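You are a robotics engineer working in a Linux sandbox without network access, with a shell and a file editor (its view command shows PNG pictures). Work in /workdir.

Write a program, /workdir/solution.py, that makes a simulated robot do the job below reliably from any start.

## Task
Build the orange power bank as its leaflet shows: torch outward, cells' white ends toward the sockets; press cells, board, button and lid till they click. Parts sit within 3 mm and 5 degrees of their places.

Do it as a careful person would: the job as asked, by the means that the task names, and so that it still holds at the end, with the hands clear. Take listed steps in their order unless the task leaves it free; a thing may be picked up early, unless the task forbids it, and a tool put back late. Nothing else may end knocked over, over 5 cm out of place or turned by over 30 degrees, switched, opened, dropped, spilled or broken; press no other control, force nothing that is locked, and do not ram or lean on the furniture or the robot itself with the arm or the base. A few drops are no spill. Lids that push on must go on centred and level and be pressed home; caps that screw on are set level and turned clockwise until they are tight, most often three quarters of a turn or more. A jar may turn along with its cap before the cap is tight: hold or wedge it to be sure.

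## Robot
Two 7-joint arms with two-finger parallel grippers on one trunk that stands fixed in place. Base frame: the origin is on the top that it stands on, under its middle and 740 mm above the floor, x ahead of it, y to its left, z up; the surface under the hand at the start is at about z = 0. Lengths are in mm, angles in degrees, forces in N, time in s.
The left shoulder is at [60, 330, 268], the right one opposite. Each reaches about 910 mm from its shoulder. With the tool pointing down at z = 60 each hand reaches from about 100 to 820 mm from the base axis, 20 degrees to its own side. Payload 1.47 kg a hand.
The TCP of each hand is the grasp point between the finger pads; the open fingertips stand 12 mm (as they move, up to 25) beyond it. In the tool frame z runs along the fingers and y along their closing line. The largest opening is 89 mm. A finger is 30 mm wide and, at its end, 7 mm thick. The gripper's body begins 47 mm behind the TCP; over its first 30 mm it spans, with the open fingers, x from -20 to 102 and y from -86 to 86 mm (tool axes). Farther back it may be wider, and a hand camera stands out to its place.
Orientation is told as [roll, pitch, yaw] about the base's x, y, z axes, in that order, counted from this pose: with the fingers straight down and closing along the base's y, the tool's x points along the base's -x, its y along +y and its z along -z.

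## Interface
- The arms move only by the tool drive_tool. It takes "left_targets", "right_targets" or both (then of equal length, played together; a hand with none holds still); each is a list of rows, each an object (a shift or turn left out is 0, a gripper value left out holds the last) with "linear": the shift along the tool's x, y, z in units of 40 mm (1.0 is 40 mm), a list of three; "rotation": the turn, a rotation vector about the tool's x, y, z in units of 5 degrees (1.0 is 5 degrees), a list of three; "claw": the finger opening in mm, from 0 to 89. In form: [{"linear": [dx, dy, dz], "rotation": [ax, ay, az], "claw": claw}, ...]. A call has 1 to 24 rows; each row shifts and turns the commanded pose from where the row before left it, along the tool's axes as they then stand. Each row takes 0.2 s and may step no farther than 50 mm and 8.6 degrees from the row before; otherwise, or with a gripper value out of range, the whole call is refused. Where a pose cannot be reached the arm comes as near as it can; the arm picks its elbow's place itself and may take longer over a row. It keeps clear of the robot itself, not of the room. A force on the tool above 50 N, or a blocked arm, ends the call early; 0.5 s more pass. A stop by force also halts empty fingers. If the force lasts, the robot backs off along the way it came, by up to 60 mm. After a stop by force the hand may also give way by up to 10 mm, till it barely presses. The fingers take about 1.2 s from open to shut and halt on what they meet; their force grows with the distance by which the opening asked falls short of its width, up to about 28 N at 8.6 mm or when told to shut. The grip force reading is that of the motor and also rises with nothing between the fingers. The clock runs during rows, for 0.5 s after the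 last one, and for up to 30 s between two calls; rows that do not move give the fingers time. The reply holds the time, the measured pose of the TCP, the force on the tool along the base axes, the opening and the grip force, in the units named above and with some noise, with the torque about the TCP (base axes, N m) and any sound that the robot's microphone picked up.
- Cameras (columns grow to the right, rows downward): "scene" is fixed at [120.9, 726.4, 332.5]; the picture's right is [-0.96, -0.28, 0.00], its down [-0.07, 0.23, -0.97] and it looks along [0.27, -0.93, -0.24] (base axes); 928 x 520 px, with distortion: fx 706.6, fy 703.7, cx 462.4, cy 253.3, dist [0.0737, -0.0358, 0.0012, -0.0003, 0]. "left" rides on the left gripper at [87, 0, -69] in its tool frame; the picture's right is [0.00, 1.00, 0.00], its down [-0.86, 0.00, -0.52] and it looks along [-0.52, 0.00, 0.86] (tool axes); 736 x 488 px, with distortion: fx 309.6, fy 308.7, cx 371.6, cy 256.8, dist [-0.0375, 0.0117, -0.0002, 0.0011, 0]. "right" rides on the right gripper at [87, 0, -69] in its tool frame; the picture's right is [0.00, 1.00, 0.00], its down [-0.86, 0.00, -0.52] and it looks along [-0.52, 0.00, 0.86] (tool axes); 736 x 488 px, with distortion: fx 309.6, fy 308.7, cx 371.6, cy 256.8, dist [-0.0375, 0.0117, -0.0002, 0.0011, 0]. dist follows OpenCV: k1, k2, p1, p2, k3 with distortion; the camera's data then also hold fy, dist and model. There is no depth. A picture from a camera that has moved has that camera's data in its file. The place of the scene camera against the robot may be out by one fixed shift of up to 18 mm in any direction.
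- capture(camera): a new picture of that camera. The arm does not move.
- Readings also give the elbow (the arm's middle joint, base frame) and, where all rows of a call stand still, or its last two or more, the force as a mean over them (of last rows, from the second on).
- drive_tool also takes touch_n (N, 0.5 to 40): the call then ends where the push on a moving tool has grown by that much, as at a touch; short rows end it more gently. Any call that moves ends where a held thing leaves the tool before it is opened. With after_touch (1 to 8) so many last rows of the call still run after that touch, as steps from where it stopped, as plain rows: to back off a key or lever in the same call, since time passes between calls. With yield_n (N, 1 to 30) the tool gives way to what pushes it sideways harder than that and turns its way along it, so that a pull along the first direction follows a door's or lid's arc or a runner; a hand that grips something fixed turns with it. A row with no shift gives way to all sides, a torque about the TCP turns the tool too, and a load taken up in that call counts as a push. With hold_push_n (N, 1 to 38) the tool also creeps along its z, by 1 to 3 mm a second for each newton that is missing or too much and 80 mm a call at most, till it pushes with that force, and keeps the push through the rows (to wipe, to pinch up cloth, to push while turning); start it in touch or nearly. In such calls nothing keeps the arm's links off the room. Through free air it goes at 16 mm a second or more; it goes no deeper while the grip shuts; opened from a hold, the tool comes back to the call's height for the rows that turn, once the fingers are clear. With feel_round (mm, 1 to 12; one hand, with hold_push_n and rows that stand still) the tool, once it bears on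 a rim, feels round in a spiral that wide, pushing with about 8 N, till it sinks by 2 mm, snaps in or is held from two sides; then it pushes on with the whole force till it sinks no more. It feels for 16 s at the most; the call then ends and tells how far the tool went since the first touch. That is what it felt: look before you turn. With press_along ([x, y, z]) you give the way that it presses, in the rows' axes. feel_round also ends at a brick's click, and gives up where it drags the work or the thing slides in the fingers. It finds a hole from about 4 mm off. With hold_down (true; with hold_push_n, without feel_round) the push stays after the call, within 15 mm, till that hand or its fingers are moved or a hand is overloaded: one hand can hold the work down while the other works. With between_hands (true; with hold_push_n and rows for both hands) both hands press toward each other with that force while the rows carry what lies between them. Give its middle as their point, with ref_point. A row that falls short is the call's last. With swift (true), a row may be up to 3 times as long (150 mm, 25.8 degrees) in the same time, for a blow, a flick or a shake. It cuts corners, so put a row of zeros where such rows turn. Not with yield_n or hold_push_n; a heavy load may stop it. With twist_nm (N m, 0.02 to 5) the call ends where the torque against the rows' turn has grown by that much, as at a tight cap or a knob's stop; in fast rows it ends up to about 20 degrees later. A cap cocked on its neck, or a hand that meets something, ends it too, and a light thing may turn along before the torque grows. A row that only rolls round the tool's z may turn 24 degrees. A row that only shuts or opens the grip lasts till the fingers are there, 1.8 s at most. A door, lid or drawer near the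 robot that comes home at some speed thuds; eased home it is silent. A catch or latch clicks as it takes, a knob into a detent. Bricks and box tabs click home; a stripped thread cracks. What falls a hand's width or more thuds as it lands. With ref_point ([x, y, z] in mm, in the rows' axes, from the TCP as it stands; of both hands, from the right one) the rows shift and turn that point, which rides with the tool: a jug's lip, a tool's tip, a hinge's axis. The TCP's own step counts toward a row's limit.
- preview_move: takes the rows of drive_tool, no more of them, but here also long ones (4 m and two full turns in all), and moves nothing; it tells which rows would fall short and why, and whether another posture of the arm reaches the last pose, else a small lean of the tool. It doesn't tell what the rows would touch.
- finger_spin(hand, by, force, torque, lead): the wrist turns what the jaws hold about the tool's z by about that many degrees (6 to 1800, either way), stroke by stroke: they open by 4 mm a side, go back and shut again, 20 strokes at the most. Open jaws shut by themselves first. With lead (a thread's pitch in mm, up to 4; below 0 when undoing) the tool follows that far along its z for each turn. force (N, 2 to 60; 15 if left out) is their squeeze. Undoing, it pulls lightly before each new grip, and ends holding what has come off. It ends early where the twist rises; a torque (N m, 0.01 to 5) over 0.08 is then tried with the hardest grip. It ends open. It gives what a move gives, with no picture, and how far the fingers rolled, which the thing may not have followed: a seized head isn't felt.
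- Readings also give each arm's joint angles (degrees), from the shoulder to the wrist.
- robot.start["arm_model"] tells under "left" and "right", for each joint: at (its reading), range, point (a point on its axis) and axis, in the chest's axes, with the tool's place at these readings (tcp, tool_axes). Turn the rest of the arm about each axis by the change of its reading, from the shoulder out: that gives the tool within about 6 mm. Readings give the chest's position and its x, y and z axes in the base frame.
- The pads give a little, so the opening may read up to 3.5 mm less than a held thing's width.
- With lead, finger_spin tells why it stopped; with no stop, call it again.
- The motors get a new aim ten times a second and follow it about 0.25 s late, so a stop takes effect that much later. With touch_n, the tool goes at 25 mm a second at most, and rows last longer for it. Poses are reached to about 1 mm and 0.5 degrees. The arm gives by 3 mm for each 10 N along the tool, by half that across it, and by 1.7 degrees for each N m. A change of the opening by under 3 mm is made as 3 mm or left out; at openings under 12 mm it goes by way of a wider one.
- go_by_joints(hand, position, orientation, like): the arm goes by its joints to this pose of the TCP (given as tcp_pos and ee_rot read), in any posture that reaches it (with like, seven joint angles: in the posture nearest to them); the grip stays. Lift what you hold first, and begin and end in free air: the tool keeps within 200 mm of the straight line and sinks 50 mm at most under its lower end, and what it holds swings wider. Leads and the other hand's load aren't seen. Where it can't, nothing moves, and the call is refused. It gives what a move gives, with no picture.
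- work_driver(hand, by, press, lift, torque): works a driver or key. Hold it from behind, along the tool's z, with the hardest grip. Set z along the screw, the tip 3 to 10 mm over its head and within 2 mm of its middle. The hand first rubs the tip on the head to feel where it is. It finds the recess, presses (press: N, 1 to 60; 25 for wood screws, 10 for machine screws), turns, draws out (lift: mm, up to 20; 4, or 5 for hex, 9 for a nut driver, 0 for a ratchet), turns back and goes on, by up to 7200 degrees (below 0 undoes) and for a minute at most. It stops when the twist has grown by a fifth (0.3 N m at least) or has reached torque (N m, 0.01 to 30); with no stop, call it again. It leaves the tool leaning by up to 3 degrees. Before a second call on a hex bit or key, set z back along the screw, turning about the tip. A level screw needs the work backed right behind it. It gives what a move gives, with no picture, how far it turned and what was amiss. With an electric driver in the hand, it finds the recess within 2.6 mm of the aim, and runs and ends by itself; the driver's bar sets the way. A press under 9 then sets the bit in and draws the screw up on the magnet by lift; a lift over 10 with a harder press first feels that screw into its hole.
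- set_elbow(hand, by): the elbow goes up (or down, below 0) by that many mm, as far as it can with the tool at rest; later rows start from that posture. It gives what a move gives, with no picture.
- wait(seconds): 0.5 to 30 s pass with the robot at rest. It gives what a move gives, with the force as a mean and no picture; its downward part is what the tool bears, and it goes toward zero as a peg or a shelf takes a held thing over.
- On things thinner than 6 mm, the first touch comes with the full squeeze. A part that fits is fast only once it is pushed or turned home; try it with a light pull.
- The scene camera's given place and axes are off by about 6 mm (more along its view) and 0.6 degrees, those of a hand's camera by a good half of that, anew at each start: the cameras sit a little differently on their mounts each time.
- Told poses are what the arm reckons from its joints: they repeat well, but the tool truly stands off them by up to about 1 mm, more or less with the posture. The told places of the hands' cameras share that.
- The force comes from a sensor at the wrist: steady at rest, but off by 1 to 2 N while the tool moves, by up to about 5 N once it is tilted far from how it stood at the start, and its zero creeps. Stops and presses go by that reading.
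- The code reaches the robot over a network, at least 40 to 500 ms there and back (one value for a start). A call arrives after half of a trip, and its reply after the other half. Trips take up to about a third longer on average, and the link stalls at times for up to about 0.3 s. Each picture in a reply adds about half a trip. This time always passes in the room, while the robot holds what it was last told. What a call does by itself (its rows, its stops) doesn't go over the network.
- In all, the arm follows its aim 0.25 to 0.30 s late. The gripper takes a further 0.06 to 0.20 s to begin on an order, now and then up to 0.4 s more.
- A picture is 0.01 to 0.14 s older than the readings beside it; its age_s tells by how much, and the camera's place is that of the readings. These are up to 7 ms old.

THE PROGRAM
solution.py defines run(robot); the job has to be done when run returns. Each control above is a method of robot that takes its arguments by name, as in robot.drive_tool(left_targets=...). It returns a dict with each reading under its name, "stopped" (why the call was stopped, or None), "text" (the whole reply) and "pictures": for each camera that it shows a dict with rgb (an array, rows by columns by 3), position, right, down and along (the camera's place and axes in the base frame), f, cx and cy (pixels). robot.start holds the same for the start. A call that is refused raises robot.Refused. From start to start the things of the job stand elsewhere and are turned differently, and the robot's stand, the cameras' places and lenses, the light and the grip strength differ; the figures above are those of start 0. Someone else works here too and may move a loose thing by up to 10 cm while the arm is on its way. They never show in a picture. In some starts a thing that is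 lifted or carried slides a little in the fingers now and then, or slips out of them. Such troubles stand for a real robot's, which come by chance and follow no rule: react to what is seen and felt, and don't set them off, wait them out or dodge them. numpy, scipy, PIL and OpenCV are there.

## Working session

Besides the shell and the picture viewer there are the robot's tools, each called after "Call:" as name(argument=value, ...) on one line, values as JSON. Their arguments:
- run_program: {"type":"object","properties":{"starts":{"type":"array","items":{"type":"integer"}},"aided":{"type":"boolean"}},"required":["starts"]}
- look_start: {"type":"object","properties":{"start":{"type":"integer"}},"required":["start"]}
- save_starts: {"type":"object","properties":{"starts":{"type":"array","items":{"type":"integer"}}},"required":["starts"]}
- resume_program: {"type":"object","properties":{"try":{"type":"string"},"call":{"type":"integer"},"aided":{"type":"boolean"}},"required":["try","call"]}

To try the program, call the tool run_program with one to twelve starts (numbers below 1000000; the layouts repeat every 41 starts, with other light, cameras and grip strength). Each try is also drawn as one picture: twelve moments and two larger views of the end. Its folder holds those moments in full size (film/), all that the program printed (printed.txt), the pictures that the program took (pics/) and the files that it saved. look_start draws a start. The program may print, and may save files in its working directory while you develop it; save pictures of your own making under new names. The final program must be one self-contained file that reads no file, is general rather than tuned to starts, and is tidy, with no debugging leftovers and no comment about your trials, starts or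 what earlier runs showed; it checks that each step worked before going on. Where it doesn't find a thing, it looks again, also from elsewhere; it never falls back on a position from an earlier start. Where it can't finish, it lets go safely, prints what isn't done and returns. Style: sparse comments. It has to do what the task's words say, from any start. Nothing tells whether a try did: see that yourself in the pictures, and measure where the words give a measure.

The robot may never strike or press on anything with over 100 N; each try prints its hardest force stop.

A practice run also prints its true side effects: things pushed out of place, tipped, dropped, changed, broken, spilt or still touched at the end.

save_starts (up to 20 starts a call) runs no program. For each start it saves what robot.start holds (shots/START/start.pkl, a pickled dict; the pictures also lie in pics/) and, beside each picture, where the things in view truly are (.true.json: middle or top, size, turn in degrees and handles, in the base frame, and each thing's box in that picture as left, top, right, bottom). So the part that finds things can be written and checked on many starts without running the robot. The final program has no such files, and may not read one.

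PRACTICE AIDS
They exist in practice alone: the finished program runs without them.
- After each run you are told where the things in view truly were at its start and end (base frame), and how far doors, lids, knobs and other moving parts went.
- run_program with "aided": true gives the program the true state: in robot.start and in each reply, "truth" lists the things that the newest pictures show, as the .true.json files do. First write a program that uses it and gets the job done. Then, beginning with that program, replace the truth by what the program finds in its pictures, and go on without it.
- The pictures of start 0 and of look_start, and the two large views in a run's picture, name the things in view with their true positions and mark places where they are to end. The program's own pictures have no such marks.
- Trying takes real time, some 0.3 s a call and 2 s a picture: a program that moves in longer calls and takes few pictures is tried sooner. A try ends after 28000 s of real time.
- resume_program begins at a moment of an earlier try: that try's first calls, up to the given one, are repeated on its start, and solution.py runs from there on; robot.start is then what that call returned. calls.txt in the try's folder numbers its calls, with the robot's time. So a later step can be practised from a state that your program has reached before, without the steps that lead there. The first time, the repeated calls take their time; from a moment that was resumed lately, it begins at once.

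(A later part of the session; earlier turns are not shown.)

```bash
cd /workdir && cat src/d_parts.py
```

```text
# ---------------------------------------------------------------- parts (x runs from the torch to the sockets)

RIM, FLOOR, PEDESTAL = 11.35, 2.25, 9.1
SLOTS = {"torch plate": -90.45, "contact plate": -16.82, "socket plate": 90.45}
BAYS = (-53.05, 19.45)
LANE = 11.12
CELL_RADIUS, BUTTON_X, BOARD_X = 9.25, 63.07, 71.57
LEAN = 15  # of the hand, to lay a cell in beside its neighbour
STEEP = 57  # of the hand, to take a lying part so that it can be stood up
SIDES = (-1, 1)


def tip_of(opening):
    """How far the fingertips stand beyond the TCP."""
    return np.sqrt(55 ** 2 - (opening / 2 - 9) ** 2) - 30.04


FINGER_SEAT = twist(np.array([0.42, 0.05, -0.55, 0.06, -0.57, 0.02]))


@functools.lru_cache(40)
def finger_shape(opening):
    tip, half = tip_of(opening), opening / 2 + 0.15
    solids, links = [], []
    for s in SIDES:
        solids += [slab((tip - 38.3, tip - 0.3), (-15.1, 15.1), 4.1, (s * half, s * (half + 1.75)), 1, "black", 3),
                   slab((tip - 40, tip), (-16, 16), 3.1, (s * (half + 1.75), s * (half + 6.75)), 1, "black", 3),
                   box((-7.6, 7.6), (s * (half + 6.75), s * (half + 13.85)), (tip - 10.65, tip - 60), "black")]
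        links += [box((-20, 18.5), (s * (half + 3), s * (half + 30)), (tip - 38, tip - 80)),
                  box((-20, 18.5), (s * (half - 1), s * (half + 45)), (tip - 46, tip - 80))]
    return Shape(solids, 1.5, links)


def shell_shape():
    inner = (-20.75, 20.75)
    solids = [box((-94, 94), inner, (0, FLOOR)), box((55.05, 86.1), (-15, 15), (0, PEDESTAL))]
    for s in SIDES:
        solids += [box((-94, 94), (s * 20.75, s * 23.2), (0, RIM)), box((s * 92.2, s * 94), inner, (0, 5.2))]
        solids += [box((t * 92.2, t * 94), (s * 18.1, s * 20.75), (0, RIM)) for t in SIDES]
        y, z = s * 11.35, (1, FLOOR + 0.12)
        for plus, minus in ((-31, -77.15), (41.5, -4.65)):
            solids += [box((plus - 6.55, plus + 6.55), (y - 1.3, y + 1.3), z, "ink"),
                       box((plus - 1.3, plus + 1.3), (y - 6.55, y + 6.55), z, "ink"),
                       box((minus - 4.27, minus + 4.27), (y - 1.3, y + 1.3), z, "ink")]
    ribs = (((-88.7, -86.1), RIM), ((-20, -18.5), 10), ((-15.13, -13.6), 10), ((52.5, 55.05), RIM), ((86.1, 88.7), PEDESTAL))
    solids += [box(x, inner, (0, top)) for x, top in ribs]
    solids += [box(x, (-1.5, 1.5), (0, RIM)) for x in ((-86.1, -20), (-13.6, 52.5))]
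    tabs = [box(x, (s * 6, s * 16), (4, 16)) for x in ((-86.4, -85.6), (52.2, 53.2)) for s in SIDES]
    return Shape(solids, 2.5, tabs)


def lid_shape():
    solids = [box((-94, 94), (-23.2, 23.2), (12.6, 15)), drum(6.88, (14, 15.1), 2, "ink", (BUTTON_X, 0))]
    for s in SIDES:
        solids += [box((-94, 94), (s * 20.75, s * 23.2), (0, 12.6)), box((s * 92.2, s * 94), (-18.1, 18.1), (9, 12.6))]
        solids += [box((t * 92.2, t * 94), (s * 18.1, s * 20.75), (0, 12.6)) for t in SIDES]
    return Shape(solids, 2.0)


def plate_shape(paint):
    return Shape([Solid([(-20.27, 0), (20.27, 0), (20.27, 19.1), (18.37, 21), (-18.37, 21), (-20.27, 19.1)], -1.24, 1.24, 0, paint)], 1.0)


SHAPES = {
    "shell": shell_shape(), "lid": lid_shape(),
    "torch plate": plate_shape("white"), "contact plate": plate_shape("blue"), "socket plate": plate_shape("black"),
    "cell": Shape([drum(CELL_RADIUS, (-32, 21.2), 0, "green"), drum(CELL_RADIUS + 0.1, (21.2, 32), 0, "white")], 1.5),
    "board": Shape([box((-15.5, 13.6), (-19.5, 19.5), (0, 1.55), "red"), box((-12.05, -4.95), (-3.5, 3.5), (1, 3.6), "ink"),
                    box((-12.9, -6.2), (9.15, 15.8), (1, 5.5), "ink")]
                   + [box((0.1, 15), (s * 2.46, s * 15.5), (1.5, 8.2), "ink") for s in SIDES], 1.0),
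    "button": Shape([drum(6.1, (0, 13.5), 2, "yellow")], 1.5),
    "pad": Shape([box((-32, 32), (-19.5, 19.5), (0, 3), "grey")], 1.5),
    "cell rest": Shape([box((-30, 30), (-75, 75), (0, 4), "white")], 3.0, [box((s * 20, s * 27), (-69, 69), (0, 6.5)) for s in SIDES]),
    "plate rest": Shape([box((-52, 52), (-26, 26), (0, 4), "grey")]
                        + [box((x - 4, x + 4), (-23, 23), (0, 10), "grey") for x in (-38, 0, 38)], 3.0),
    "board rest": Shape([box((-24, 24), (-28, 28), (0, 3), "white"), box((-12, 12), (-15, 15), (0, 12.5), "white")], 3.0),
    "pad rest": Shape([box((-35, 35), (-52, 52), (0, 3), "white")]
                      + [box((-29, 29), (y - 14, y + 14), (0, 12.5), "white") for y in (-31, 31)], 3.0),
    "arm base": Shape([drum(65, (0, 14), 2, "white"), drum(54, (0, 300), 2, "white")], 50.0),
    "mast": Shape([drum(54, (0, 70), 2, "grey")], 50.0),
}

# A part that has fallen over is a kind of its own, with z up. It is righted, or brought a step nearer to that,
# by a turn that takes its -x end down; a part that is let go short of level drops the rest of the way.
HALF_TURN = flat(0, 0, 0, 180)
PLATE_LAID = frame((-10.5, 0, 1.24), turn_about(1, 90))
Fallen = collections.namedtuple("Fallen", "part laid turn marks")
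FALLEN = {
    "lying torch plate": Fallen("torch plate", PLATE_LAID, 90, [drum(6.3, (2, 2.6), 2, "ink", (3, 0)), drum(4.6, (2, 2.9), 2, "yellow", (3, 0))]),
    "prone torch plate": Fallen("torch plate", PLATE_LAID @ HALF_TURN, 90, []),
    "lying contact plate": Fallen("contact plate", PLATE_LAID, 90, [box((-2.3, 7.6), (s * 6.1, s * 16.1), (2, 2.6), "ink") for s in SIDES]),
    "lying socket plate": Fallen("socket plate", PLATE_LAID, 90, [box((-2, 4.2), (s * 2.2, s * 15.7), (2, 2.6), "ink") for s in SIDES]),
    "prone board": Fallen("board", frame((0, 0, 8.2), turn_about(1, 180)), 108, []),
    "lying button": Fallen("button", frame((-6.75, 0, 6.1), turn_about(1, 90)), 78, []),
    "upturned button": Fallen("button", frame((0, 0, 13.5), turn_about(1, 180)), 66, []),
}
SHAPES.update((kind, Shape([solid.moved(f.laid) for solid in SHAPES[f.part].solids] + f.marks, 1.0)) for kind, f in FALLEN.items())
ROUND_TOPPED = Shape([drum(radius, span, 0, "yellow", (0, 6.1)) for radius, span in ((6.1, (-6.75, 5.6)), (5.1, (5.6, 6.75)))], 0.7)
ON_END = frame((0, 10.5, 20.27), turn_about(0, 90))


# ---------------------------------------------------------------- grasps

class Grasp:
    """The tool's pose in a part's frame. Those that are not direct serve only to bring a part to a better spot.

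    With a probe, the fingers go up to that much deeper, till they touch what the part lies on."""

    def __init__(self, width, tips, yaw, shift=0.0, lean=0.0, direct=True, price=0.0, probe=0.0, aside=0.0):
        corner = 12.5 * abs(np.sin(np.radians(lean)))
        self.tips = frame((shift, 0, tips + corner)) @ down(0, 0, 0, yaw) @ frame((aside, 0, 0), turn_about(1, lean))
        self.pose = self.tips @ frame((0, 0, -tip_of(width)))
        self.width, self.direct, self.probe = width, direct, probe
        self.price = price + abs(lean) + 0.04 * lean ** 2


def grasps_of(kind):
    ways, leans = (0, 180), (0, -12, 12, -24, 24)
    if kind in SLOTS:
        return [Grasp(2.5, tips - abs(lean) / 20, yaw, 0, lean, price=10 * (tips - 11)) for tips in (11, 14) for yaw in (-90, 90) for lean in leans]
    if kind == "lying button":
        return [Grasp(12.2, 2.8, 0, -4, STEEP)] + [
            Grasp(width, 2, yaw + way, 0, lean, False, abs(aside), 0, aside + 6 * np.sign(lean))
            for width, yaw in ((12.2, 0), (13.5, 90)) for way in ways for lean in leans for aside in ((0, 4 * np.sign(lean)) if lean else (0, -9, 9))]
    if kind == "upturned button":
        return [Grasp(12.2, 2.8, 0, -6, STEEP)] + [Grasp(12.2, 5.5, yaw, 7.5, 0, False) for yaw in ways]
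    if kind in FALLEN:
        long, short, shift = (39, 30, 2.5) if kind == "prone board" else (40.5, 21, -1.5)
        return ([Grasp(long, 3.5, 0, shift, STEEP, probe=4.5)]
                + [Grasp(width, 2.8, yaw + way, 0, lean, False, abs(aside), 4.5, aside + 12.5 * np.sign(lean))
                   for width, yaw, reach in ((long, 0, 6), (short, 90, 14)) for way in ways
                   for lean in (0, -15, 15, -30, 30, 45) for aside in (0, -reach, reach)])
    if kind == "cell":
        return ([Grasp(18.5, -2.2, yaw, shift, 0, price=abs(shift)) for yaw in ways for shift in (0, -13, 13)]
                + [Grasp(18.5, -6, yaw, shift, lean, False, abs(shift)) for yaw in ways for shift in (0, -24, 24)
                   for lean in (0, -18, 18, -32, 32)]
                + [Grasp(64, -5, yaw, 0, lean, False, 10 + abs(aside), 0, aside) for yaw in (-90, 90)
                   for lean, aside in ((0, 0), (0, -9), (0, 9), (-25, 0), (25, 0), (-25, -12), (25, 12))])
    if kind == "board":
        return ([Grasp(31, 3, yaw, -0.7, lean, lean == 0) for yaw in ways for lean in (0, -10, 10)]
                + [Grasp(31, 5, yaw, shift, 0, False, 20) for yaw in ways for shift in (-0.7, 11, 18)]
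                + [Grasp(31, 2.5, yaw, 7.5, lean, False, 0, 0, 9 * np.sign(lean)) for yaw in ways for lean in (-20, 20, -32, 32)]
                + [Grasp(30.5, 2.3, yaw, 0, 0, False, 60 + abs(aside), 4.5, aside) for yaw in (-90, 90) for aside in (0, -12, 12)])
    if kind == "button":
        return ([Grasp(12.2, 5.5, yaw, 7.5) for yaw in ways]
                + [Grasp(12.2, 2.5, 0, 0, lean, False) for lean in (0, -18, 18, -32, 32, 45)])
    if kind == "pad":
        return ([Grasp(39, -3 - abs(lean) / 20, 0, 0, lean) for lean in leans]
                + [Grasp(39, 2.8, 0, shift, 0, True, 60 + abs(shift), 5) for shift in (0, -14, 14)]
                + [Grasp(64, 2.8, 90, 0, 0, False, 70 + abs(aside), 5, aside) for aside in (0, -10, 10)])
    return ([Grasp(46.4, 3, yaw, shift, lean, price=abs(shift)) for yaw in ways for shift in (0, -30, 30) for lean in leans]
            + [Grasp(46.4, tips, yaw, shift, 0, False, abs(shift) + 4 * tips) for tips in (6, 10) for yaw in ways
               for shift in (0, -50, 50, -72, 72) if kind == "lid"])


POINTING = [Grasp(0, 0, yaw, 0, lean) for lean in (0, -12, 12, -24, 24) for yaw in (0, 180)]


def twins_of(kind):
    """Turns that leave a part looking the same, each with a price."""
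    if kind == "cell":
        return [(frame(rot=turn_about(0, a)), 2 * abs(a)) for a in (0, -8, 8, -LEAN, LEAN)]
    turns = range(0, 360, 30) if kind in ("button", "upturned button") else (0, 180) if kind == "pad" else (0,)
    return [(flat(0, 0, 0, a), 0) for a in turns]


class Thing:
    """A stray thing may lean on others. Sure is the weight of what has shown which way round it lies."""

    def __init__(self, kind, pose, stray=False, sure=0.05):
        self.kind, self.pose, self.stray, self.sure, self.shape = kind, pose, stray, sure, SHAPES[kind]
        self.part = FALLEN[kind].part if kind in FALLEN else kind

    def play(self, shift, height, turn):
        """How far off the pose may be, along and about its own axes."""
        half = np.ptp(self.shape.corners, axis=0) / 2
        lean = np.minimum(3 * height, 100 * height / half[[1, 0]]) if self.stray else (0, 4 * (self.kind in SLOTS) + (self.kind == "cell"))
        spin = (0, 1, 1) if self.kind in ("cell", "lying button") else self.part != "button"
        return np.r_[shift, shift, height, np.maximum(np.r_[lean, turn] * spin, 0.02)]

    def foot(self, pose):
        """The middle of the edge that is lowest in this pose."""
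        return self.shape.corners[np.argmin(apply(pose, self.shape.corners)[:, 2])] * [1, 0, 1]

    def standing(self):
        turn = frame(rot=turn_about(1, -FALLEN[self.kind].turn))
        return turn @ frame(-self.foot(turn))

    def put_at(self, pose):
        """The thing as it is after it has been let go in this pose."""
        if self.kind not in FALLEN or tilt_of(pose) < 45:
            return Thing(self.kind, pose, sure=self.sure)
        thing = Thing(self.part, pose @ FALLEN[self.kind].laid)
        if self.kind == "upturned button":
            thing = Thing("lying button", thing.pose @ inv(FALLEN["lying button"].laid), sure=1)
        foot, yaw = thing.foot(thing.pose), np.degrees(np.arctan2(-thing.pose[0, 1], thing.pose[1, 1]))
        thing.pose = flat(*apply(thing.pose, foot)[:2], 0, yaw) @ flat(-foot[0], 0)
        return thing


FIXTURES = [Thing("mast", flat(0, 0))] + [Thing("arm base", flat(*SHOULDER[hand][:2])) for hand in HANDS]


class Load:
    """A part in a hand; the offset is its pose in the tool's frame."""

    def __init__(self, hand, thing, grasp, offset, width):
        self.hand, self.thing, self.grasp, self.offset, self.width = hand, thing, grasp, offset, width

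    def balls(self):
        corners = self.thing.shape.corners
        low, high = corners.min(0), corners.max(0)
        spots = [(x, y, low[2] + 4) for x in np.linspace(low[0] + 4, high[0] - 4, 4) for y in (low[1] + 4, high[1] - 4)]
        return [(*p, 5) for p in apply(self.offset, spots)]

    def gone(self, width, grip):
        return width < self.width - min(4, 0.5 * self.width) or grip < 0.8


STEPS = ([(kind, flat(x, 0, FLOOR)) for kind, x in SLOTS.items()]
         + [("cell", flat(x, s * LANE, FLOOR + CELL_RADIUS + 0.2)) for x in BAYS for s in SIDES]
         + [("board", flat(BOARD_X, 0, PEDESTAL)), ("button", flat(BUTTON_X, 0, PEDESTAL + 3.6))]
         + [("pad", flat(x, 0, FLOOR + 2 * CELL_RADIUS + 0.2)) for x in BAYS] + [("lid", flat(0, 0, RIM))])
MISTAKES = {"shell": [HALF_TURN], "cell": [flat(-10.8, 0, 0, 180)]}  # poses that look much alike from afar
RESTING = {"cell": CELL_RADIUS}
RACK = {"torch plate": flat(-38, 0, 4), "contact plate": flat(0, 0, 4), "socket plate": flat(38, 0, 4)}
RESTING_PADS = [Thing("pad", flat(0, 31 * s, 13)) for s in SIDES]
PRESS_SPOTS = {"cell": [(x, 0, CELL_RADIUS) for x in (0, 0, 1, 12, -12)], "board": [(x, 0, 8.2) for x in (0, -8, 4)],
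               "button": [(0, 0, 13.5)] * 2, "lid": [(x, 0, 15) for x in (0, -45, 35)]}

# entry: height over its seat at which a part meets the shell. proud: how far it may stand up when let go.
# slide: the least shift in the fingers that the camera can tell. leeway: how far off it may lie before it is pressed.
Manner = collections.namedtuple("Manner", "entry proud slide leeway nudges")
ROUND_ABOUT = [(0, 0), (0, 0), (1.2, 0), (-1.2, 0), (0, 1.2), (0, -1.2), (2.4, 0), (-2.4, 0)]
ALONG_SLOT = [(0, 0), (0, 3), (0, -3), (0, 0), (0, 6), (0, -6)]
ALONG_BAY = [(0, 0), (1.3, 0), (-1.3, 0), (2.8, 0), (-2.8, 0), (0, 0)]
MANNERS = {kind: Manner(RIM - FLOOR + 2, 5, 3, 3, ALONG_SLOT) for kind in SLOTS}
MANNERS.update(cell=Manner(RIM - FLOOR, 5.5, 2, 4, ALONG_BAY), board=Manner(3.5, 6.3, 2.2, 2.2, ROUND_ABOUT),
               button=Manner(2, 7, 2.5, 2.3, ROUND_ABOUT), pad=Manner(1, 4, np.inf, 2, ROUND_ABOUT),
               lid=Manner(14.5, 2.8, 0.8, 3, [(0, 0), (0, 0), (0, 0.6), (0, -0.6)]))
```

```bash
cd /workdir && sed -n 520,800p src/f_job.py; cat src/g_run.py
```

```text
        """Pushes a part toward free room with the shut fingers, so that a standing plate falls over. Tells whether it could."""
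        things, corners, standing = self.around(thing), apply(thing.pose, thing.shape.corners), thing.kind in SLOTS
        x, y, z = (corners.min(0) + corners.max(0)) / 2
        for far, turn in itertools.product((22, 38, 55), (0, 180, 90, 270, 45, 135, 225, 315)[:2 if standing else None]):
            way = flat(x, y, 2 * z - 7 if standing else max(z - 1.5, 0.5), yaw_of(thing.pose) + turn)
            start, push = way @ flat(apply(inv(way), corners)[:, 0].min() - 12, 0, 0, 90), way[:3, 0] * far
            if not self.is_free(thing, frame(push) @ thing.pose, 10):
                continue
            tool = self.point_at(start, [grasp for grasp in POINTING if all(
                finger_room(frame(part * push + UP) @ start @ grasp.pose, 0, things) > 1 for part in (0, 0.5, 1))])
            if tool is not None:
                hand = self.hand
                self.line(hand, raised(tool, 25))
                if self.line(hand, tool, 2, rest=1, touch_n=3):
                    self.line(hand, raised(self.aim[hand], 1))
                self.line(hand, frame(push + 3 * unit(push)) @ self.aim[hand], 2.5, touch_n=8)
                self.line(hand, frame(-5 * unit(push)) @ self.aim[hand], 3)
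                self.line(hand, raised(self.aim[hand], HOVER), 8)
                self.lost[thing.part] = frame(push) @ thing.pose
                return True
        return False

    def make_room(self, thing):
        """Takes away a loose part, or the shell, that lies close beside a part. Tells whether it could."""
        def gap(neighbour):
            return neighbour.shape.distance(apply(inv(neighbour.pose) @ thing.pose, thing.shape.points[::3])).min()

        neighbours = [t for t in self.loose + [self.shell] if t.kind not in SLOTS and not beneath(t, thing.pose[None, :3, 3], 0)[0]]
        return any(self.shift_shell() if t is self.shell else self.relay([t]) for t in sorted(neighbours, key=gap) if t is not thing and gap(t) < 22)

    def fetch(self, kind, seat):
        for _ in range(7):
            things = [thing for thing in self.loose if thing.part == kind]
            in_the_way = [thing for thing in things if beneath(self.shell, apply(thing.pose, thing.shape.points[::5]), 0).any()]
            things = in_the_way or things
            if not things:
                raise Missing("no %s is to be seen" % kind)
            first = things[0]
            slotted = first.kind in SLOTS and any(beneath(t, first.pose[None, :3, 3], 0)[0] for t in (self.shell, *self.rests.values()))
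            if first.kind in SLOTS and first.stray and not slotted and self.shove(first):
                raise Missing("the %s had to be laid over to show which way is up" % kind)
            if first.stray and self.fumbles > 2 and not slotted and self.shove(first):
                self.fumbles = 0
                raise Missing("the %s had to be pushed clear" % kind)
            if first.kind in FALLEN:
                moved = (not first.stray and self.relay(things, stand=True)) or self.relay(things)
            elif (kind == "lid" and in_the_way or kind == "pad" and tilt_of(first.pose) > 6) and self.relay(things):
                moved = True
            else:
                plan = self.plan(things, self.seats(kind, seat))
                self.note("plan", kind, plan)
                if plan.hand:
                    return self.take(plan)
                moved = self.relay(things) if self.is_handy(self.shell.pose) else self.shift_shell()
            if not moved:
                if not slotted and self.shove(first):
                    raise Missing("the %s had to be pushed clear" % kind)
                if not self.make_room(first):
                    break
        self.barred.clear()
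        raise Missing("the %s cannot be brought to its place" % kind)

    def in_slot(self, seat):
        """Whether the held plate has sunk into its slot and not beside it. Feeling for the slot may have dragged the shell."""
        self.sight_shell([self.look(self.load.hand)], 3)
        off = inv(self.shell.pose @ seat) @ self.pose(self.load.hand) @ self.load.offset
        self.note("slot", self.load.thing.kind, round(off[0, 3], 1), round(off[1, 3], 1))
        return abs(off[0, 3]) < 2.4

    def check_pads(self, shots):
        """The pads lie loose, so one that has been shifted has to be laid again before the lid goes on."""
        built, count = self.built(), len(self.todo)
        for thing, pad in zip(self.fitted[-2:], built[-2:]):
            others = [t for t in built if t is not pad] + [self.shell]
            views = [(shot.among(others + self.held(shot)), pad.shape) for shot in shots]
            pose, share = fit_lengthwise(views, pad.pose, [2, 2, 0.7, 1, 1, 1.5])
            self.note("pads", "pad", pad.pose, pose, share)
            if share < 0.5 or norm((pose - pad.pose)[:2, 3]) > 3:
                self.fitted.remove(thing)
                self.todo.insert(0, ("pad", thing.pose))
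                self.lost["pad"] = pose
        if len(self.todo) > count:
            self.pad_alarms += 1
            raise Stuck("a pad has left its place")

    def insert(self, kind, seat):
        load, manner = self.load, MANNERS[kind]
        if load.thing.kind != kind or not load.grasp.direct:
            raise Stuck("the %s was on its way to the table" % load.thing.part)
        hand = load.hand
        put = self.reach_place(hand, self.seats(kind, seat), load.thing, inv(load.offset), load.grasp.width, self.joints(hand))
        if put.posture is None:
            raise Stuck("the %s cannot be put in as it is held" % kind)
        seat = inv(self.shell.pose) @ put.pose
        self.hover(hand, put.posture, raised(put.pose @ inv(load.offset), put.lift))
        for i, nudge in enumerate(manner.nudges):
            if i % 3 == 0 or kind == "lid":
                self.line(hand, raised(self.shell.pose @ seat @ inv(load.offset), HOVER), 8)
                shots = self.side_looks(hand, LID_VIEWS, 2) if kind == "lid" else []
                shot = self.look(hand)
                self.sight_load(shot)
                self.sight_shell(shots + [shot], 2.5)
                if kind == "lid" and self.pad_alarms < 4:
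                    self.check_pads(shots + [shot])
            if kind != "lid":
                self.line(hand, raised(self.shell.pose @ seat @ inv(load.offset), 24 if kind == "cell" else 17), 8)
                self.sight_shell([self.look(hand)], 2.5 if i else 1)
            goal = self.shell.pose @ seat @ flat(*nudge) @ inv(load.offset)
            lift = min(least_lift(kind, goal, put.opening, self.around()), put.lift + 4) if kind == "cell" else put.lift
            entry = max(lift, manner.entry) + 2.5
            height = self.hook_on(goal, SIDES[i % 2]) if kind == "lid" else self.lower(goal, entry, lift or -1.5 * (kind != "pad"))
            if kind in SLOTS:
                if -1.7 < height < manner.proud and self.in_slot(seat):
                    self.line(hand, raised(self.aim[hand], 1))
                    return self.release(put.opening)
            elif self.clicked() or height < max(manner.proud, lift + 1.2) or (kind == "cell" and i > 4 and height < entry):
                return self.release(put.opening)
            self.line(hand, raised(self.aim[hand], max(entry - height, 0) + 3), 4)
        raise Stuck("the %s does not go into its place" % kind)

    def check(self, kind, seat):
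        """Looks whether the part sits in its place."""
        hand = self.hand
        self.claw(hand, 30 if kind in SLOTS else 60)
        shot = self.look(hand)
        if kind != "lid":
            self.sight_shell([shot], 2.5, [Thing(kind, self.shell.pose @ seat)])
        views = [(shot.among([self.shell] + self.built()), SHAPES[kind])]
        place, turns = self.shell.pose @ seat, {"cell": (0.02, 1, 1.5), "button": (0.02, 0.02, 0.02)}.get(kind, (1, 1, 1.5))
        pose, share = (fit_lengthwise if kind == "pad" else fit)(views, place, np.r_[2, 2, 0.7, turns])
        self.note("check", kind, place, pose, share)
        self.note("paint", kind, Pattern([Thing(kind, np.eye(4))]).match([views[0][0]], pose))
        if share < (0.7 if kind == "pad" else 0.45):
            self.lost[kind] = place
            raise Missing("the %s is not in its place" % kind)
        askew = norm((pose - place)[:2, 3]) > MANNERS[kind].leeway or abs(wrap(yaw_of(pose) - yaw_of(place))) > 3.5
        if askew and not (kind in PRESS_SPOTS and self.clicked()):
            self.loose.append(Thing(kind, level(pose), kind not in SLOTS))
            raise Barred("the %s lies askew" % kind)

    def unhook(self, seat, tool):
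        """Wipes the fingertips in over both ends of a cell's bay, so that an end that lies on a rib drops in."""
        for side in SIDES:
            start, end = (frame(self.shell.pose[:3, :3] @ (side * x, 0, 4)) @ tool for x in (53, 39))
            self.line(self.hand, raised(tool, 16))
            if self.open_line(self.hand, start):
                self.line(self.hand, raised(start, 12))
                if not self.line(self.hand, start, 2, touch_n=3):
                    self.line(self.hand, end, 1.5, touch_n=6)
                self.line(self.hand, raised(self.aim[self.hand], 12), 4)
        self.line(self.hand, raised(tool, HOVER))
        self.check("cell", seat)

    def point_at(self, spot, grasps):
        """Brings a shut hand over a spot, held in the easiest of these ways, and returns the tool's pose on the spot."""
        options = [(*self.posture(hand, spot @ grasp.pose, 0, self.joints(hand)), hand, grasp) for hand in HANDS for grasp in grasps]
        for _, posture, hand, grasp in sorted((o for o in options if o[1] is not None), key=lambda o: o[0] + o[3].price):
            with contextlib.suppress(Barred):
                self.make_ready(hand, 0)
                self.hover(hand, posture, spot @ grasp.pose)
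                return spot @ grasp.pose
        return None

    def poise(self, kind, seat, point):
        """Readies a shut hand for pressing on a point of a seated part and returns the tool's pose there."""
        spot = self.shell.pose @ seat @ frame(point)
        for tool in (spot @ grasp.pose for grasp in POINTING):
            if norm(untwist(inv(self.aim[self.hand]) @ tool)[3:]) < 30 and self.open_line(self.hand, raised(tool, 20), tool, raised(tool, HOVER)):
                self.claw(self.hand, 0)
                return tool
        tool, before = self.point_at(spot, POINTING), self.shell.pose
        if tool is None:
            raise Trouble("no hand reaches the spot to be pressed")
        if kind != "lid":
            self.sight_shell([self.look(self.hand)], 2.5, [Thing(kind, before @ seat)])
        return self.shell.pose @ inv(before) @ tool

    def press(self, kind, seat):
        """Presses a part with the shut fingers till it clicks."""
        for spot in PRESS_SPOTS.get(kind, ()):
            if self.clicked():
                return
            goal = self.poise(kind, seat, spot)
            hand = self.hand
            self.line(hand, raised(goal, 20))
            if not self.line(hand, raised(goal, 10), 4, touch_n=3):
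                self.line(hand, raised(goal, -3), 1.2, touch_n=3)
            self.note("touch", kind, goal, self.pose(hand), self.force(hand))
            height = self.pose(hand)[2, 3] - goal[2, 3]
            if kind == "cell" and spot[0] == 0 and height > 2.5:
                self.unhook(seat, goal)
                continue
            if kind != "cell" and height > 4.5:
                self.line(hand, raised(goal, HOVER), 8)
                break
            for _ in range(16):
                force = self.force(hand)
                if self.clicked() or force[2] > 45 or self.pose(hand)[2, 3] < goal[2, 3] - 4.5:
                    break
                aside = ((goal - self.pose(hand))[:3, 3] + 0.15 * force) * [1, 1, 0]
                self.line(hand, frame(0.5 * aside - min(2.5, (49 - force[2]) / 3.5) * UP) @ self.aim[hand], 1.3, rest=1)
            self.note("pressed", kind, goal, self.pose(hand), (self.force(hand), self.clicked()))
            self.line(hand, raised(goal, 6), 4)
            self.line(hand, raised(goal, HOVER))
        if kind in PRESS_SPOTS and not self.clicked():
            upturned = kind == "button" and kind in self.lost
            self.loose.append(Thing("upturned button" if upturned else kind, self.shell.pose @ seat, True))
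            raise Barred("the %s does not click" % kind)

    def fallen_home(self):
        """Whether a part that is due lies in a seat already; that step is then brought forward."""
        for (i, (kind, seat)), thing in itertools.product(enumerate(self.todo), self.loose):
            off = inv(self.shell.pose @ seat) @ thing.pose
            askew = abs(wrap(yaw_of(off), {"pad": 180, "button": 1}.get(kind, 360)))
            if (kind == thing.kind == self.todo[0][0] and (kind != "lid" or self.clicked()) and askew < 4 + 4 * self.clicked()
                    and norm(off[:2, 3]) < MANNERS[kind].leeway + 3 * self.clicked() and off[2, 3] < MANNERS[kind].proud):
                self.todo.insert(0, self.todo.pop(i))
                self.loose.remove(thing)
                return True
        return False

    def advance(self, trouble):
        """Fits the next part, after making up for the last trouble."""
        if isinstance(trouble, Stuck):
            self.put_back()
        surveyed = self.stale
        if surveyed:
            self.survey()
        at_home = (surveyed or self.clicked()) and not self.load and self.fallen_home()
        if not (self.fitted or self.load or at_home or self.is_handy(self.shell.pose)):
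            self.shift_shell()
        if not (self.load or at_home) and self.todo[0][0] == "cell" and self.wanted()["cell"] % 2 == 0:
            self.order_lanes()
        kind, seat = self.todo[0]
        if at_home:
            tool = self.poise(kind, seat, (0, 0, 10))
            self.line(self.hand, raised(tool, HOVER))
        else:
            if not self.load:
                self.fetch(kind, seat)
            self.clicks_before = self.clicks
            self.insert(kind, seat)
        self.check(kind, seat)
        self.press(kind, seat)
        self.fitted.append(Thing(*self.todo.pop(0)))
        self.clicks_before = self.clicks

    def build(self):
        self.room = self.room or self.find_room()
        trouble, setbacks = None, collections.Counter()
        while self.todo:
            try:
                self.advance(trouble)
                trouble = None
            except (Barred, Missing, Slipped, Stuck, np.linalg.LinAlgError, self.robot.Refused) as error:
                trouble = error
                self.note("again", trouble)
                self.stale |= not isinstance(error, Barred)
                setbacks[len(self.todo)] += 1 if isinstance(error, Barred) else 2
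                if setbacks[len(self.todo)] > 36:
                    raise
                if isinstance(error, Slipped):
                    self.lost[error.part] = error.pose
                    self.read(self.robot.wait(seconds=1.5))

    def let_down(self):
        hand = self.load.hand
        self.line(hand, raised(self.aim[hand], -self.aim[hand][2, 3]), 3, touch_n=4)
        self.release(min(self.width(hand) + 10, 89))

    def withdraw(self):
        """Sets down what a hand still holds and takes the hand away."""
        for way in (self.put_back, self.let_down):
            with contextlib.suppress(Trouble, self.robot.Refused):
                if self.load:
                    way()
        with contextlib.suppress(Trouble, self.robot.Refused):
            if self.room:
                self.rise(self.hand)
                self.travel(self.hand, PARKED[self.hand])


def run(robot):
    builder = Builder(robot)
    try:
        builder.build()
        print("The power bank is built.")
    except (Trouble, np.linalg.LinAlgError, robot.Refused) as error:
        print("Not finished: %s. Still to fit: %s." % (error, ", ".join(kind for kind, _ in builder.todo)))
    builder.withdraw()
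```

```bash
cd /workdir && cat src/b_arms.py; cat dev/dev.py; cat mk.sh final.sh; cat dev/tilts.py dev/endcheck.py dev/embed.py
```

```text
# ---------------------------------------------------------------- moving

def other(hand):
    return HANDS[hand == "left"]


class Arms:
    """Moves one hand at a time and keeps the newest readings."""

    def __init__(self, robot):
        self.robot, self.room = robot, None
        self.state = robot.start
        self.rng = np.random.default_rng(0)
        self.aim = {hand: self.pose(hand) for hand in HANDS}
        self.load = None
        self.clicks = 0

    def pose(self, hand):
        rot = Rotation.from_euler("xyz", self.state[hand + "_ee_rot"], degrees=True).as_matrix()
        return frame(self.state[hand + "_tcp_pos"], rot @ TOOL_DOWN)

    def joints(self, hand):
        return np.array(self.state[hand + "_joint angles"], float)

    def width(self, hand):
        return self.state[hand + "_width"]

    def force(self, hand):
        return np.array(self.state[hand + "_ft_force"], float)

    def bulk(self, hand):
        return finger_balls(self.width(hand)) + (self.load.balls() if self.load and self.load.hand == hand else [])

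    def read(self, reply):
        self.state = reply
        self.clicks += sum(line.count("snap") + line.count("click") for line in reply["text"].splitlines() if "heard" in line)
        if self.load and self.load.gone(self.width(self.load.hand), reply[self.load.hand + "_grasp_force"]):
            load, self.load = self.load, None
            self.aim[load.hand] = self.pose(load.hand)
            raise Slipped(load.thing.part, self.aim[load.hand] @ load.offset)

    def drive(self, hand, rows, **options):
        """Plays rows; returns why they were stopped, if they were."""
        for i in range(0, len(rows), 24):
            self.read(self.robot.drive_tool(**{hand + "_targets": rows[i:i + 24]}, **options))
            if self.state["stopped"]:
                self.aim[hand] = self.pose(hand)
                break
            for row in rows[i:i + 24]:
                self.aim[hand] = self.aim[hand] @ twist(np.r_[40 * np.array(row.get("linear", (0, 0, 0))),
                                                              5 * np.array(row.get("rotation", (0, 0, 0)))])
        return self.state["stopped"]

    def rows(self, start, goal, stride):
        shift = goal[:3, 3] - start[:3, 3]
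        turn = untwist(inv(start) @ goal)[3:]
        count = max(1, int(np.ceil(max(norm(shift) / stride, norm(turn) / 6))))
        axes = [start[:3, :3] @ twist(np.r_[0, 0, 0, turn * i / count])[:3, :3] for i in range(count)]
        return [{"linear": (shift @ R / count / 40).tolist(), "rotation": (turn / count / 5).tolist()} for R in axes]

    def line(self, hand, goal, stride=15.0, rest=0, **options):
        start = self.aim[hand]
        stopped = self.drive(hand, self.rows(start, goal, stride) + [{}] * rest, **options)
        if stopped and "row's line" in self.state["text"]:
            way = unit(goal[:3, 3] - start[:3, 3])
            self.aim[hand] = frame(way * (way @ (self.pose(hand) - start)[:3, 3])) @ start
        return stopped

    def open_line(self, hand, *goals):
        """Whether the arm can go straight to these poses in turn, clear of the room and of the robot."""
        Q, rows = self.joints(hand), []
        for start, goal in zip((self.aim[hand],) + goals, goals):
            step = untwist(inv(start) @ goal)
            for part in (0.34, 0.67, 1.0):
                Q, ok = follow(hand, Q, start @ twist(part * step))
                if not ok[0] or self.room.clearance(hand, Q, self.joints(other(hand)), self.bulk(hand))[0] < 2:
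                    return False
            rows += self.rows(start, goal, 15.0)
        return "short" not in self.robot.preview_move(**{hand + "_targets": rows[:24]})["text"]

    def stray(self, hand, goal):
        """How far the tool stands beside a goal, along the tool's x and y."""
        return (((self.pose(hand) - goal)[:3, 3] * [1, 1, 0]) @ goal[:3, :3])[:2]

    def rise(self, hand):
        """Lifts a low hand straight up into free air."""
        lack = 45 - lowest(hand, self.joints(hand), self.bulk(hand))[0]
        if lack > 12:
            self.line(hand, raised(self.aim[hand], lack), 6)

    def claw(self, hand, opening):
        if abs(self.width(hand) - opening) > 1.5:
            self.drive(hand, [{"claw": float(opening)}, {}, {}])

    def off(self, hand, q):
        """How far the forearm and the hand stand from where these joint angles would put them."""
        centres, _, links = body(hand, [self.joints(hand), q])
        return norm(centres[0] - centres[1])[links > 2].max()

    def travel(self, hand, goal):
        """Goes to a set of joint angles through free air."""
        barred = []
        for _ in range(6):
            if self.off(hand, goal) < 4:
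                return
            way = find_way(self.room, hand, self.joints(hand), goal, self.joints(other(hand)), self.bulk(hand), self.rng, barred)
            if way is None:
                break
            for a, b in zip(way, way[1:]):
                if not all(self.by_joints(hand, q) for q in in_stretches(hand, a, b)):
                    barred.append((a, b))
                    break
            else:
                return
        raise Barred("no clear way for the %s arm" % hand)

    def glide(self, hand, goal):
        """Goes to a nearby pose by the joints, since rows may swing the elbow. Tells whether it could."""
        Q, ok = follow(hand, self.joints(hand), goal)
        way = np.linspace(self.joints(hand), Q[0], 7)
        heights = lowest(hand, way, self.bulk(hand))
        return (ok[0] and Q[0, 3] > 20 and heights.min() > heights[0] - 6
                and self.room.clearance(hand, way[1:], self.joints(other(hand)), self.bulk(hand)).min() > 2
                and self.by_joints(hand, Q[0], 0))

    def by_joints(self, hand, q, splits=3):
        T = tool_at(hand, q)
        angles = Rotation.from_matrix(T[:3, :3] @ TOOL_DOWN).as_euler("xyz", degrees=True)
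        try:
            self.read(self.robot.go_by_joints(hand=hand, position=T[:3, 3].tolist(), orientation=angles.tolist(), like=q.tolist()))
        except self.robot.Refused:
            return splits > 0 and all(self.by_joints(hand, p, splits - 1) for p in ((self.joints(hand) + q) / 2, q))
        self.aim[hand] = self.pose(hand) if self.state["stopped"] else T
        return not self.state["stopped"] and (np.abs(self.joints(hand) - q).max() < 15 or self.off(hand, q) < 15)


import pickle, time, traceback
np.set_printoptions(precision=2,suppress=True,linewidth=200)
SKIP=('head pan','left_','right_','clock','chest','left joints','right joints','hardest','stops so','taken')
class Spy:
    def __init__(s,r): s.r=r; s.start=r.start; s.Refused=r.Refused; s.n=0; s.out=open('log.txt','w'); s.truth=r.start.get('truth',[])
    def __getattr__(s,n):
        f=getattr(s.r,n)
        def g(**k):
            try: o=f(**k)
            except s.Refused as e:
                s.out.write(f'REFUSED {n} {k} {e}\n'); raise
            s.n+=1
            if n=='capture': s.truth=o.get('truth',[])
            h=k.get('hand') or ('left' if 'left_targets' in k else 'right' if 'right_targets' in k else None)
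            extra=[l for l in o['text'].split('\n') if not l.startswith(SKIP)]
            line=f"#{s.n} {n} {h} {({a:b for a,b in k.items() if 'targets' not in a and a not in ('hand','position','orientation','like')})}"
            if h and 'clock' in o and n!='preview_move': line+=f" t={o['clock']} p={o[h+'_tcp_pos']} r={o[h+'_ee_rot']} F={o[h+'_ft_force']} M={o[h+'_moment']} w={o[h+'_width']} g={o[h+'_grasp_force']} q={o[h+'_joint angles']}"
            if 'like' in k: line+=f" dq={np.abs(np.array(k['like'])-o[h+'_joint angles']).max():.1f} like={np.round(k['like'],1).tolist()}"
            line+=f' {extra}' if extra else ''
            s.out.write(line+'\n'); s.out.flush()
            odd=[e for e in extra if not any(w in e for w in ('as much as was asked','every row is in reach','heard: snap'))]
            if odd and n!='capture': s.out.write(f'ODD #{s.n} {n} {h} {odd}\n')
            return o
        return g
NAMES={'bank shell':'shell','bank lid':'lid','torch plate':'torch plate','contact plate':'contact plate','socket plate':'socket plate','battery cell':'cell','red power board':'board','push button':'button','grey foam pad':'pad','cell rest':'cell rest','plate rest':'plate rest','board rest':'board rest','pad rest':'pad rest'}
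def true_things(truth):
    out=[]
    for t in truth:
        k=[v for n,v in NAMES.items() if n in t['name']]
        if k: out.append((Thing(k[0],flat(*t['centre'][:2],t['centre'][2]+.25 if k[0]=='cell' else t['foot_top_z'][0],t['yaw'])),t['tilt']))
    return out
class Dev(Builder):
    def __init__(s,robot):
        super().__init__(Spy(robot)); s.meta={}; s.t0=time.time(); Chart.note=lambda c,*a:s.note(*a)
    def say(s,*a):
        s.robot.out.write('>> #%d '%s.robot.n+' '.join(str(x) for x in a)+'\n'); s.robot.out.flush()
    tilts={}; verbose=False
    def watch(s,reply):
        T=reply.get('truth',[]); sh=[t for t in T if 'bank shell' in t['name']]
        if not sh: return
        S=flat(*sh[0]['centre'][:2],0,sh[0]['yaw']); out=''
        for kind,x in list(SLOTS.items())+[('bank lid',0)]:
            for t in T:
                if kind in t['name']:
                    p=apply(inv(S@flat(x,0)),t['centre']); out+=' %s %+.1f %+.1f z%d t%d'%(kind.split()[kind=='bank lid'][:2],p[0],p[1],p[2],t['tilt'])
                    if kind in SLOTS and norm(p[:2])<6 and p[2]<16 and abs(t['tilt']-s.tilts.get(kind,0))>2:
                        s.tilts[kind]=t['tilt']; s.say('TILT',kind,t['tilt'],'x%+.1f'%p[0],'step',len(s.fitted),'shell tilt',sh[0]['tilt'])
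        if s.verbose: s.say('TRUE',sh[0]['centre'],sh[0]['tilt'],out)
    def read(s,reply):
        load=s.load; s.watch(reply)
        try: super().read(reply)
        finally:
            if load:
                tool=s.pose(load.hand); T=[t for t in reply.get('truth',[]) if any(n in t['name'] and v==load.thing.part for n,v in NAMES.items())]
                if T:
                    t=min(T,key=lambda t:norm(np.array(t['centre'])-tool[:3,3])); v=np.r_[apply(inv(tool),t['centre']),0*t['tilt']]
                    if not hasattr(load,'v'): load.v=v
                    if norm(v-load.v)>2.1 and norm((v-load.v)[:3])<40: s.say('SLIDE',load.thing.kind,v-load.v,'w',s.width(load.hand)); load.v=v
    def look(s,hand):
        sh=super().look(hand); sh.n=s.robot.n
        s.meta[s.robot.n]=dict(room=(s.room.front,s.room.mat_right) if s.room else (511,-420),hand=hand,tcp=s.pose(hand)[:3,3],opening=s.width(hand),mount=s.mount.get(hand),truth=s.robot.truth,
            things=[(t.kind,t.pose) for t in (s.around() if s.shell else [])],load=s.load and (s.load.thing.kind,s.load.offset),fits=[])
        return sh
    def note(s,what,kind,a=None,b=None,c=None):
        if what in('find','confirm','hunt'): s.robot.out.write('   %s %s %.2f %.2f %s\n'%(what,kind,a,b,c[:3,3])); return
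        if what=='plan':
            s.say(what,kind,*((a.hand,'cost %.0f price %.0f'%(a.cost,a.grasp.price),a.thing.pose[:2,3],'lift',a.put.lift) if a.hand else ('none',))); return
        if not isinstance(a,np.ndarray): s.say(what,kind,*[np.round(x,2) if isinstance(x,float) else x for x in (a,b,c) if x is not None]); return
        tr=''
        if what in('sight','shell','load','check','pads'):
            s.meta[max(s.meta)]['fits'].append((what,kind or 'shell',a,b))
            T=[t for t in true_things(s.robot.truth) if t[0].kind==(FALLEN[kind].part if kind in FALLEN else kind or 'shell')]
            if T:
                t,tilt=min(T,key=lambda t:norm(t[0].pose[:3,3]-b[:3,3])); tr='| true-fit %s %.0f tilt %s'%((t.pose[:3,3]-b[:3,3]).round(1),wrap(yaw_of(t.pose)-yaw_of(b)),tilt)
        s.say(what,kind,untwist(inv(a)@b),np.round(c,2) if isinstance(c,float) else c,tr)
    until=None
    def advance(s,trouble):
        if s.until and len(s.fitted)>=s.until: raise Trouble('until')
        if not trouble and s.shell:
            pickle.dump((s.mount,s.hand,[[(t.kind,t.pose) for t in L] for L in (s.loose,s.rests.values(),s.fitted,[s.shell])],(s.room.front,s.room.mat_right)),open('state%d.pkl'%len(s.fitted),'wb'))
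            s.say('==== STEP',len(s.fitted),s.todo[0][0],'real %.0fs'%(time.time()-s.t0))
        super().advance(trouble)
    drops=()
    def take(s,plan):
        super().take(plan); i=len(s.fitted)
        if i in s.drops and plan.thing.kind!='shell':
            s.drops=[d for d in s.drops if d!=i]; h=plan.hand; u=s.dice.uniform()
            if u<0.3: s.line(h,raised(s.aim[h],-s.dice.uniform(0,15))); how='pick'
            else:
                q0=s.joints(h); way=find_way(s.room,h,q0,plan.put.posture,s.joints(other(h)),s.bulk(h),s.dice); f=min(1,(u-0.3)/0.6)*(len(way)-1); k=min(int(f),len(way)-2)
                s.travel(h,way[k]+(f-k)*(way[k+1]-way[k])); how='way %.2f'%(f/(len(way)-1))
            load,s.load=s.load,None; s.drive(h,[{'claw':plan.grasp.width+5},{},{},{},{}]); P=s.pose(h)
            T=[t for t in s.state.get('truth',[]) if any(n in t['name'] and v==load.thing.part for n,v in NAMES.items())]
            t=min(T,key=lambda t:norm(np.array(t['centre'])-P[:3,3]),default=None)
            s.say('DROP',load.thing.kind,how,P[:3,3].round(),t and (t['centre'],t['tilt']))
            raise Slipped(load.thing.part,P@load.offset)
    def restore(s,f):
        s.mount,s.hand,L,c=pickle.loads(bytes.fromhex(EMBED)); s.loose,s.rests,s.fitted,(s.shell,)=[[Thing(*t) for t in l] for l in L]; s.room=Room(c); s.rests={t.kind:t for t in s.rests}
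        s.todo=[st for st in STEPS if not any(t.kind==st[0] and norm((t.pose-st[1])[:3,3])<1 for t in s.fitted)]; s.stale=False
    def finish(s):
        pickle.dump(s.meta,open('meta.pkl','wb'))
def attempt(B,state=None,drops=(),seed=0,until=None):
    B.drops=drops; B.dice=np.random.default_rng(seed+int(abs(B.state['left_tcp_pos'][0]*10)))
    try:
        if state: B.restore(state)
        B.until=until
        B.build()
        print('DONE',B.tilts)
    except Trouble as e: print('TROUBLE',e)
    except Exception: print(traceback.format_exc()[-900:])
    finally: B.withdraw(); B.finish()
def from_meta(B):
    m=pickle.loads(bytes.fromhex(EMBED)); h=m['hand']; B.mount[h]=m['mount']; B.hand=h; B.room=Room(m['room'])
    things=[Thing(*t) for t in m['things']]; i=[t.kind for t in things].index('shell'); B.shell=things[i]
    for w,k,a,b in m['fits']:
        if w=='shell': B.shell.pose=level(b)
    B.fitted=[Thing(*s) for s in STEPS[:len(things)-i-1]]; B.loose=[t for t in things[:i] if 'rest' not in t.kind and t.kind not in('mast','arm base')]; B.rests={t.kind:t for t in things[:i] if 'rest' in t.kind}
    if m['load']:
        k,off=m['load']; B.load=Load(h,Thing(k,B.pose(h)@off),min(grasps_of(k),key=lambda g:norm(untwist(g.pose@off))),off,B.width(h))
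    return h
def extra(B): return [l for l in B.state['text'].split('\n') if not l.startswith(SKIP)]
cat src/a_kin.py src/b_arms.py src/c_see.py src/d_parts.py src/e_find.py src/f_job.py dev/dev.py $2 > solution.py
printf 'def run(robot):\n    %s\n' "$1" >> solution.py
python3 -m py_compile solution.py
cat src/a_kin.py src/b_arms.py src/c_see.py src/d_parts.py src/e_find.py src/f_job.py src/g_run.py | grep -v '^ *self\.note(' > solution.py
python3 -m py_compile solution.py
# tilts.py runs : plates' true tilt over time, with the step under way
exec(open('/workdir/dev/lib.py').read())
import re
for r in sys.argv[1:]:
  for d in sorted(glob.glob('/workdir/runs/%s*'%r),key=lambda d:int(d.split('start')[-1])):
    try: m=pickle.load(open(d+'/meta.pkl','rb'))
    except Exception: continue
    steps=[(int(a),int(b)) for a,b in re.findall(r'>> #(\d+) ==== STEP (\d+)',open(d+'/log.txt').read())]
    out=''
    for j,(kind,x) in enumerate(SLOTS.items()):
        last=None; seq=[]
        for k in sorted(m):
            T=m[k]['truth']; sh=[t for t in T if 'bank shell' in t['name']]; c=[t for t in T if kind in t['name']]
            if not sh or not c: continue
            p=apply(inv(flat(*sh[0]['centre'][:2],0,sh[0]['yaw'])@flat(x,0)),c[0]['centre'])
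            if norm(p[:2])>6 or p[2]>16: continue
            st=max([0]+[b for a,b in steps if a<k]); v=c[0]['tilt']
            if last is None or abs(v-last)>1: seq.append('%d@s%d#%d(%+.1f)'%(v,st,k,p[0])); last=v
        if any(not s.startswith(('0@','1@')) for s in seq): out+=' | '+kind[:2]+' '+' '.join(seq)
    if out: print(d.split('/')[-1],out)
# endcheck.py run : true places of all parts in the shell's frame, at the last pictures that show them
exec(open('/workdir/dev/lib.py').read())
NM={'torch plate':'torch plate','contact plate':'contact plate','socket plate':'socket plate','battery cell':'cell','red power board':'board','push button':'button','grey foam pad':'pad','bank lid':'lid'}
for d in sorted(glob.glob('/workdir/runs/%s_*'%sys.argv[1]),key=lambda d:int(d.split('start')[-1])):
    m=pickle.load(open(d+'/meta.pkl','rb')); res={}
    for k in sorted(m):
        T=m[k]['truth']; sh=[t for t in T if 'bank shell' in t['name']]
        if not sh: continue
        S=flat(*sh[0]['centre'][:2],0,sh[0]['yaw'])
        for i,(kind,seat) in enumerate(STEPS[:-1]):
            c=[t for t in T if any(n in t['name'] and v==kind for n,v in NM.items())]
            for t in c:
                p=apply(inv(S@seat),t['centre'])
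                if norm(p[:2])<10: res[i]=(max(abs(p[0]),0),abs(p[1]),abs(wrap(t['yaw']-sh[0]['yaw'],{'pad':180,'button':1}.get(kind,360))),t['tilt'] if kind!='cell' else 0,max(m)-k)
    print(d.split('/')[-1],' '.join('%s %.1f/%.0f%s'%(STEPS[i][0][:2],np.hypot(*r[:2]),max(r[2],r[3]),'(old %d)'%r[4] if r[4]>25 else '') for i,r in sorted(res.items())),'MISSING' if len(res)<11 else '')
# embed.py run meta N | embed.py run state K  -> prints EMBED line, and the call to resume from
import sys,glob,pickle,re
d='/workdir/runs/'+sys.argv[1]
if sys.argv[2]=='meta': b=pickle.dumps(pickle.load(open(d+'/meta.pkl','rb'))[int(sys.argv[3])]); n=int(sys.argv[3])
else:
    b=open(d+'/state%s.pkl'%sys.argv[3],'rb').read(); n=int(re.search(r'>> #(\d+) ==== STEP %s '%sys.argv[3],open(d+'/log.txt').read())[1])
open('/workdir/solution.py','a').write("EMBED='%s'\n"%b.hex())
calls=open(d+'/calls.txt').read().strip().split('\n'); mine=[l for l in open(d+'/log.txt') if l.startswith('#')]
print(d.split('/')[-1],'calls',len(calls),calls[-1],'mine',len(mine),'->',n+int(calls[-1].split()[0])-len(mine))
```

```bash
cd /workdir && python3 dev/tilts.py 057 058 059 2>&1 | cut -c1-220; ls runs | tail -30; cat dev/show.sh
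```

```text
057_start98  | so 0@s2#183(-1.0) 8@s11#560(-0.8)
057_start125  | co 0@s1#117(-1.3) 7@s7#404(+0.8) 0@s9#484(-0.3) 7@s11#653(-0.2)
057_start129  | so 0@s2#342(-0.5) 8@s11#706(-1.3)
059_start136  | co 0@s1#94(-0.3) 7@s11#499(+0.7)
059_start137  | so 0@s2#173(-0.4) 8@s11#649(-1.5)
059_start139  | co 0@s1#126(+0.4) 7@s7#387(+0.5) 0@s9#495(+0.4) | so 0@s2#170(+0.3) 8@s11#581(-0.8)
059_start140  | so 0@s2#165(-0.4) 8@s11#547(-0.4)
059_start141  | co 0@s1#95(+0.2) 2@s10#476(-0.7) 0@s10#499(+0.2)
059_start164  | so 0@s2#133(+0.5) 8@s7#400(-1.1) 0@s7#412(+0.2)
059_start166  | co 0@s1#116(-0.2) 8@s6#301(-1.2) 0@s7#396(-0.2) | so 0@s2#154(+0.8) 4@s7#396(-0.3) 0@s7#429(-1.2) 8@s7#454(-1.3) 0@s8#474(-0.3) 8@s11#1064(-0.4) 0@s11#1085(-0.4)
059_start167  | co 0@s1#129(-0.1) 7@s7#417(+0.5) 0@s11#581(-0.1)
056_start126
056_start96
056_start97
056_start98
056_start99
057_start125
057_start126
057_start127
057_start128
057_start129
057_start130
057_start131
057_start98
058_start132
058_start133
058_start134
058_start135
059_start136
059_start137
059_start138
059_start139
059_start140
059_start141
059_start142
059_start164
059_start165
059_start166
059_start167
059_start168
060_start140
show () 
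{ 
    awk -v a=$2 -v b=$3 '{n=($1==">>"||$1=="ODD")?substr($2,2)+0:substr($1,2)+0; if (n>=a&&n<=b&&$1!="ODD"&&$2!="capture"&&$2!="preview_move") print}' runs/$1/log.txt | sed -E 's/ +/ /g; s/ M=\[[^]]*\]//; s/ q=\[[^]]*\]//; s/ like=\[[^]]*\]//' | cut -c1-${W:-230}
}
```

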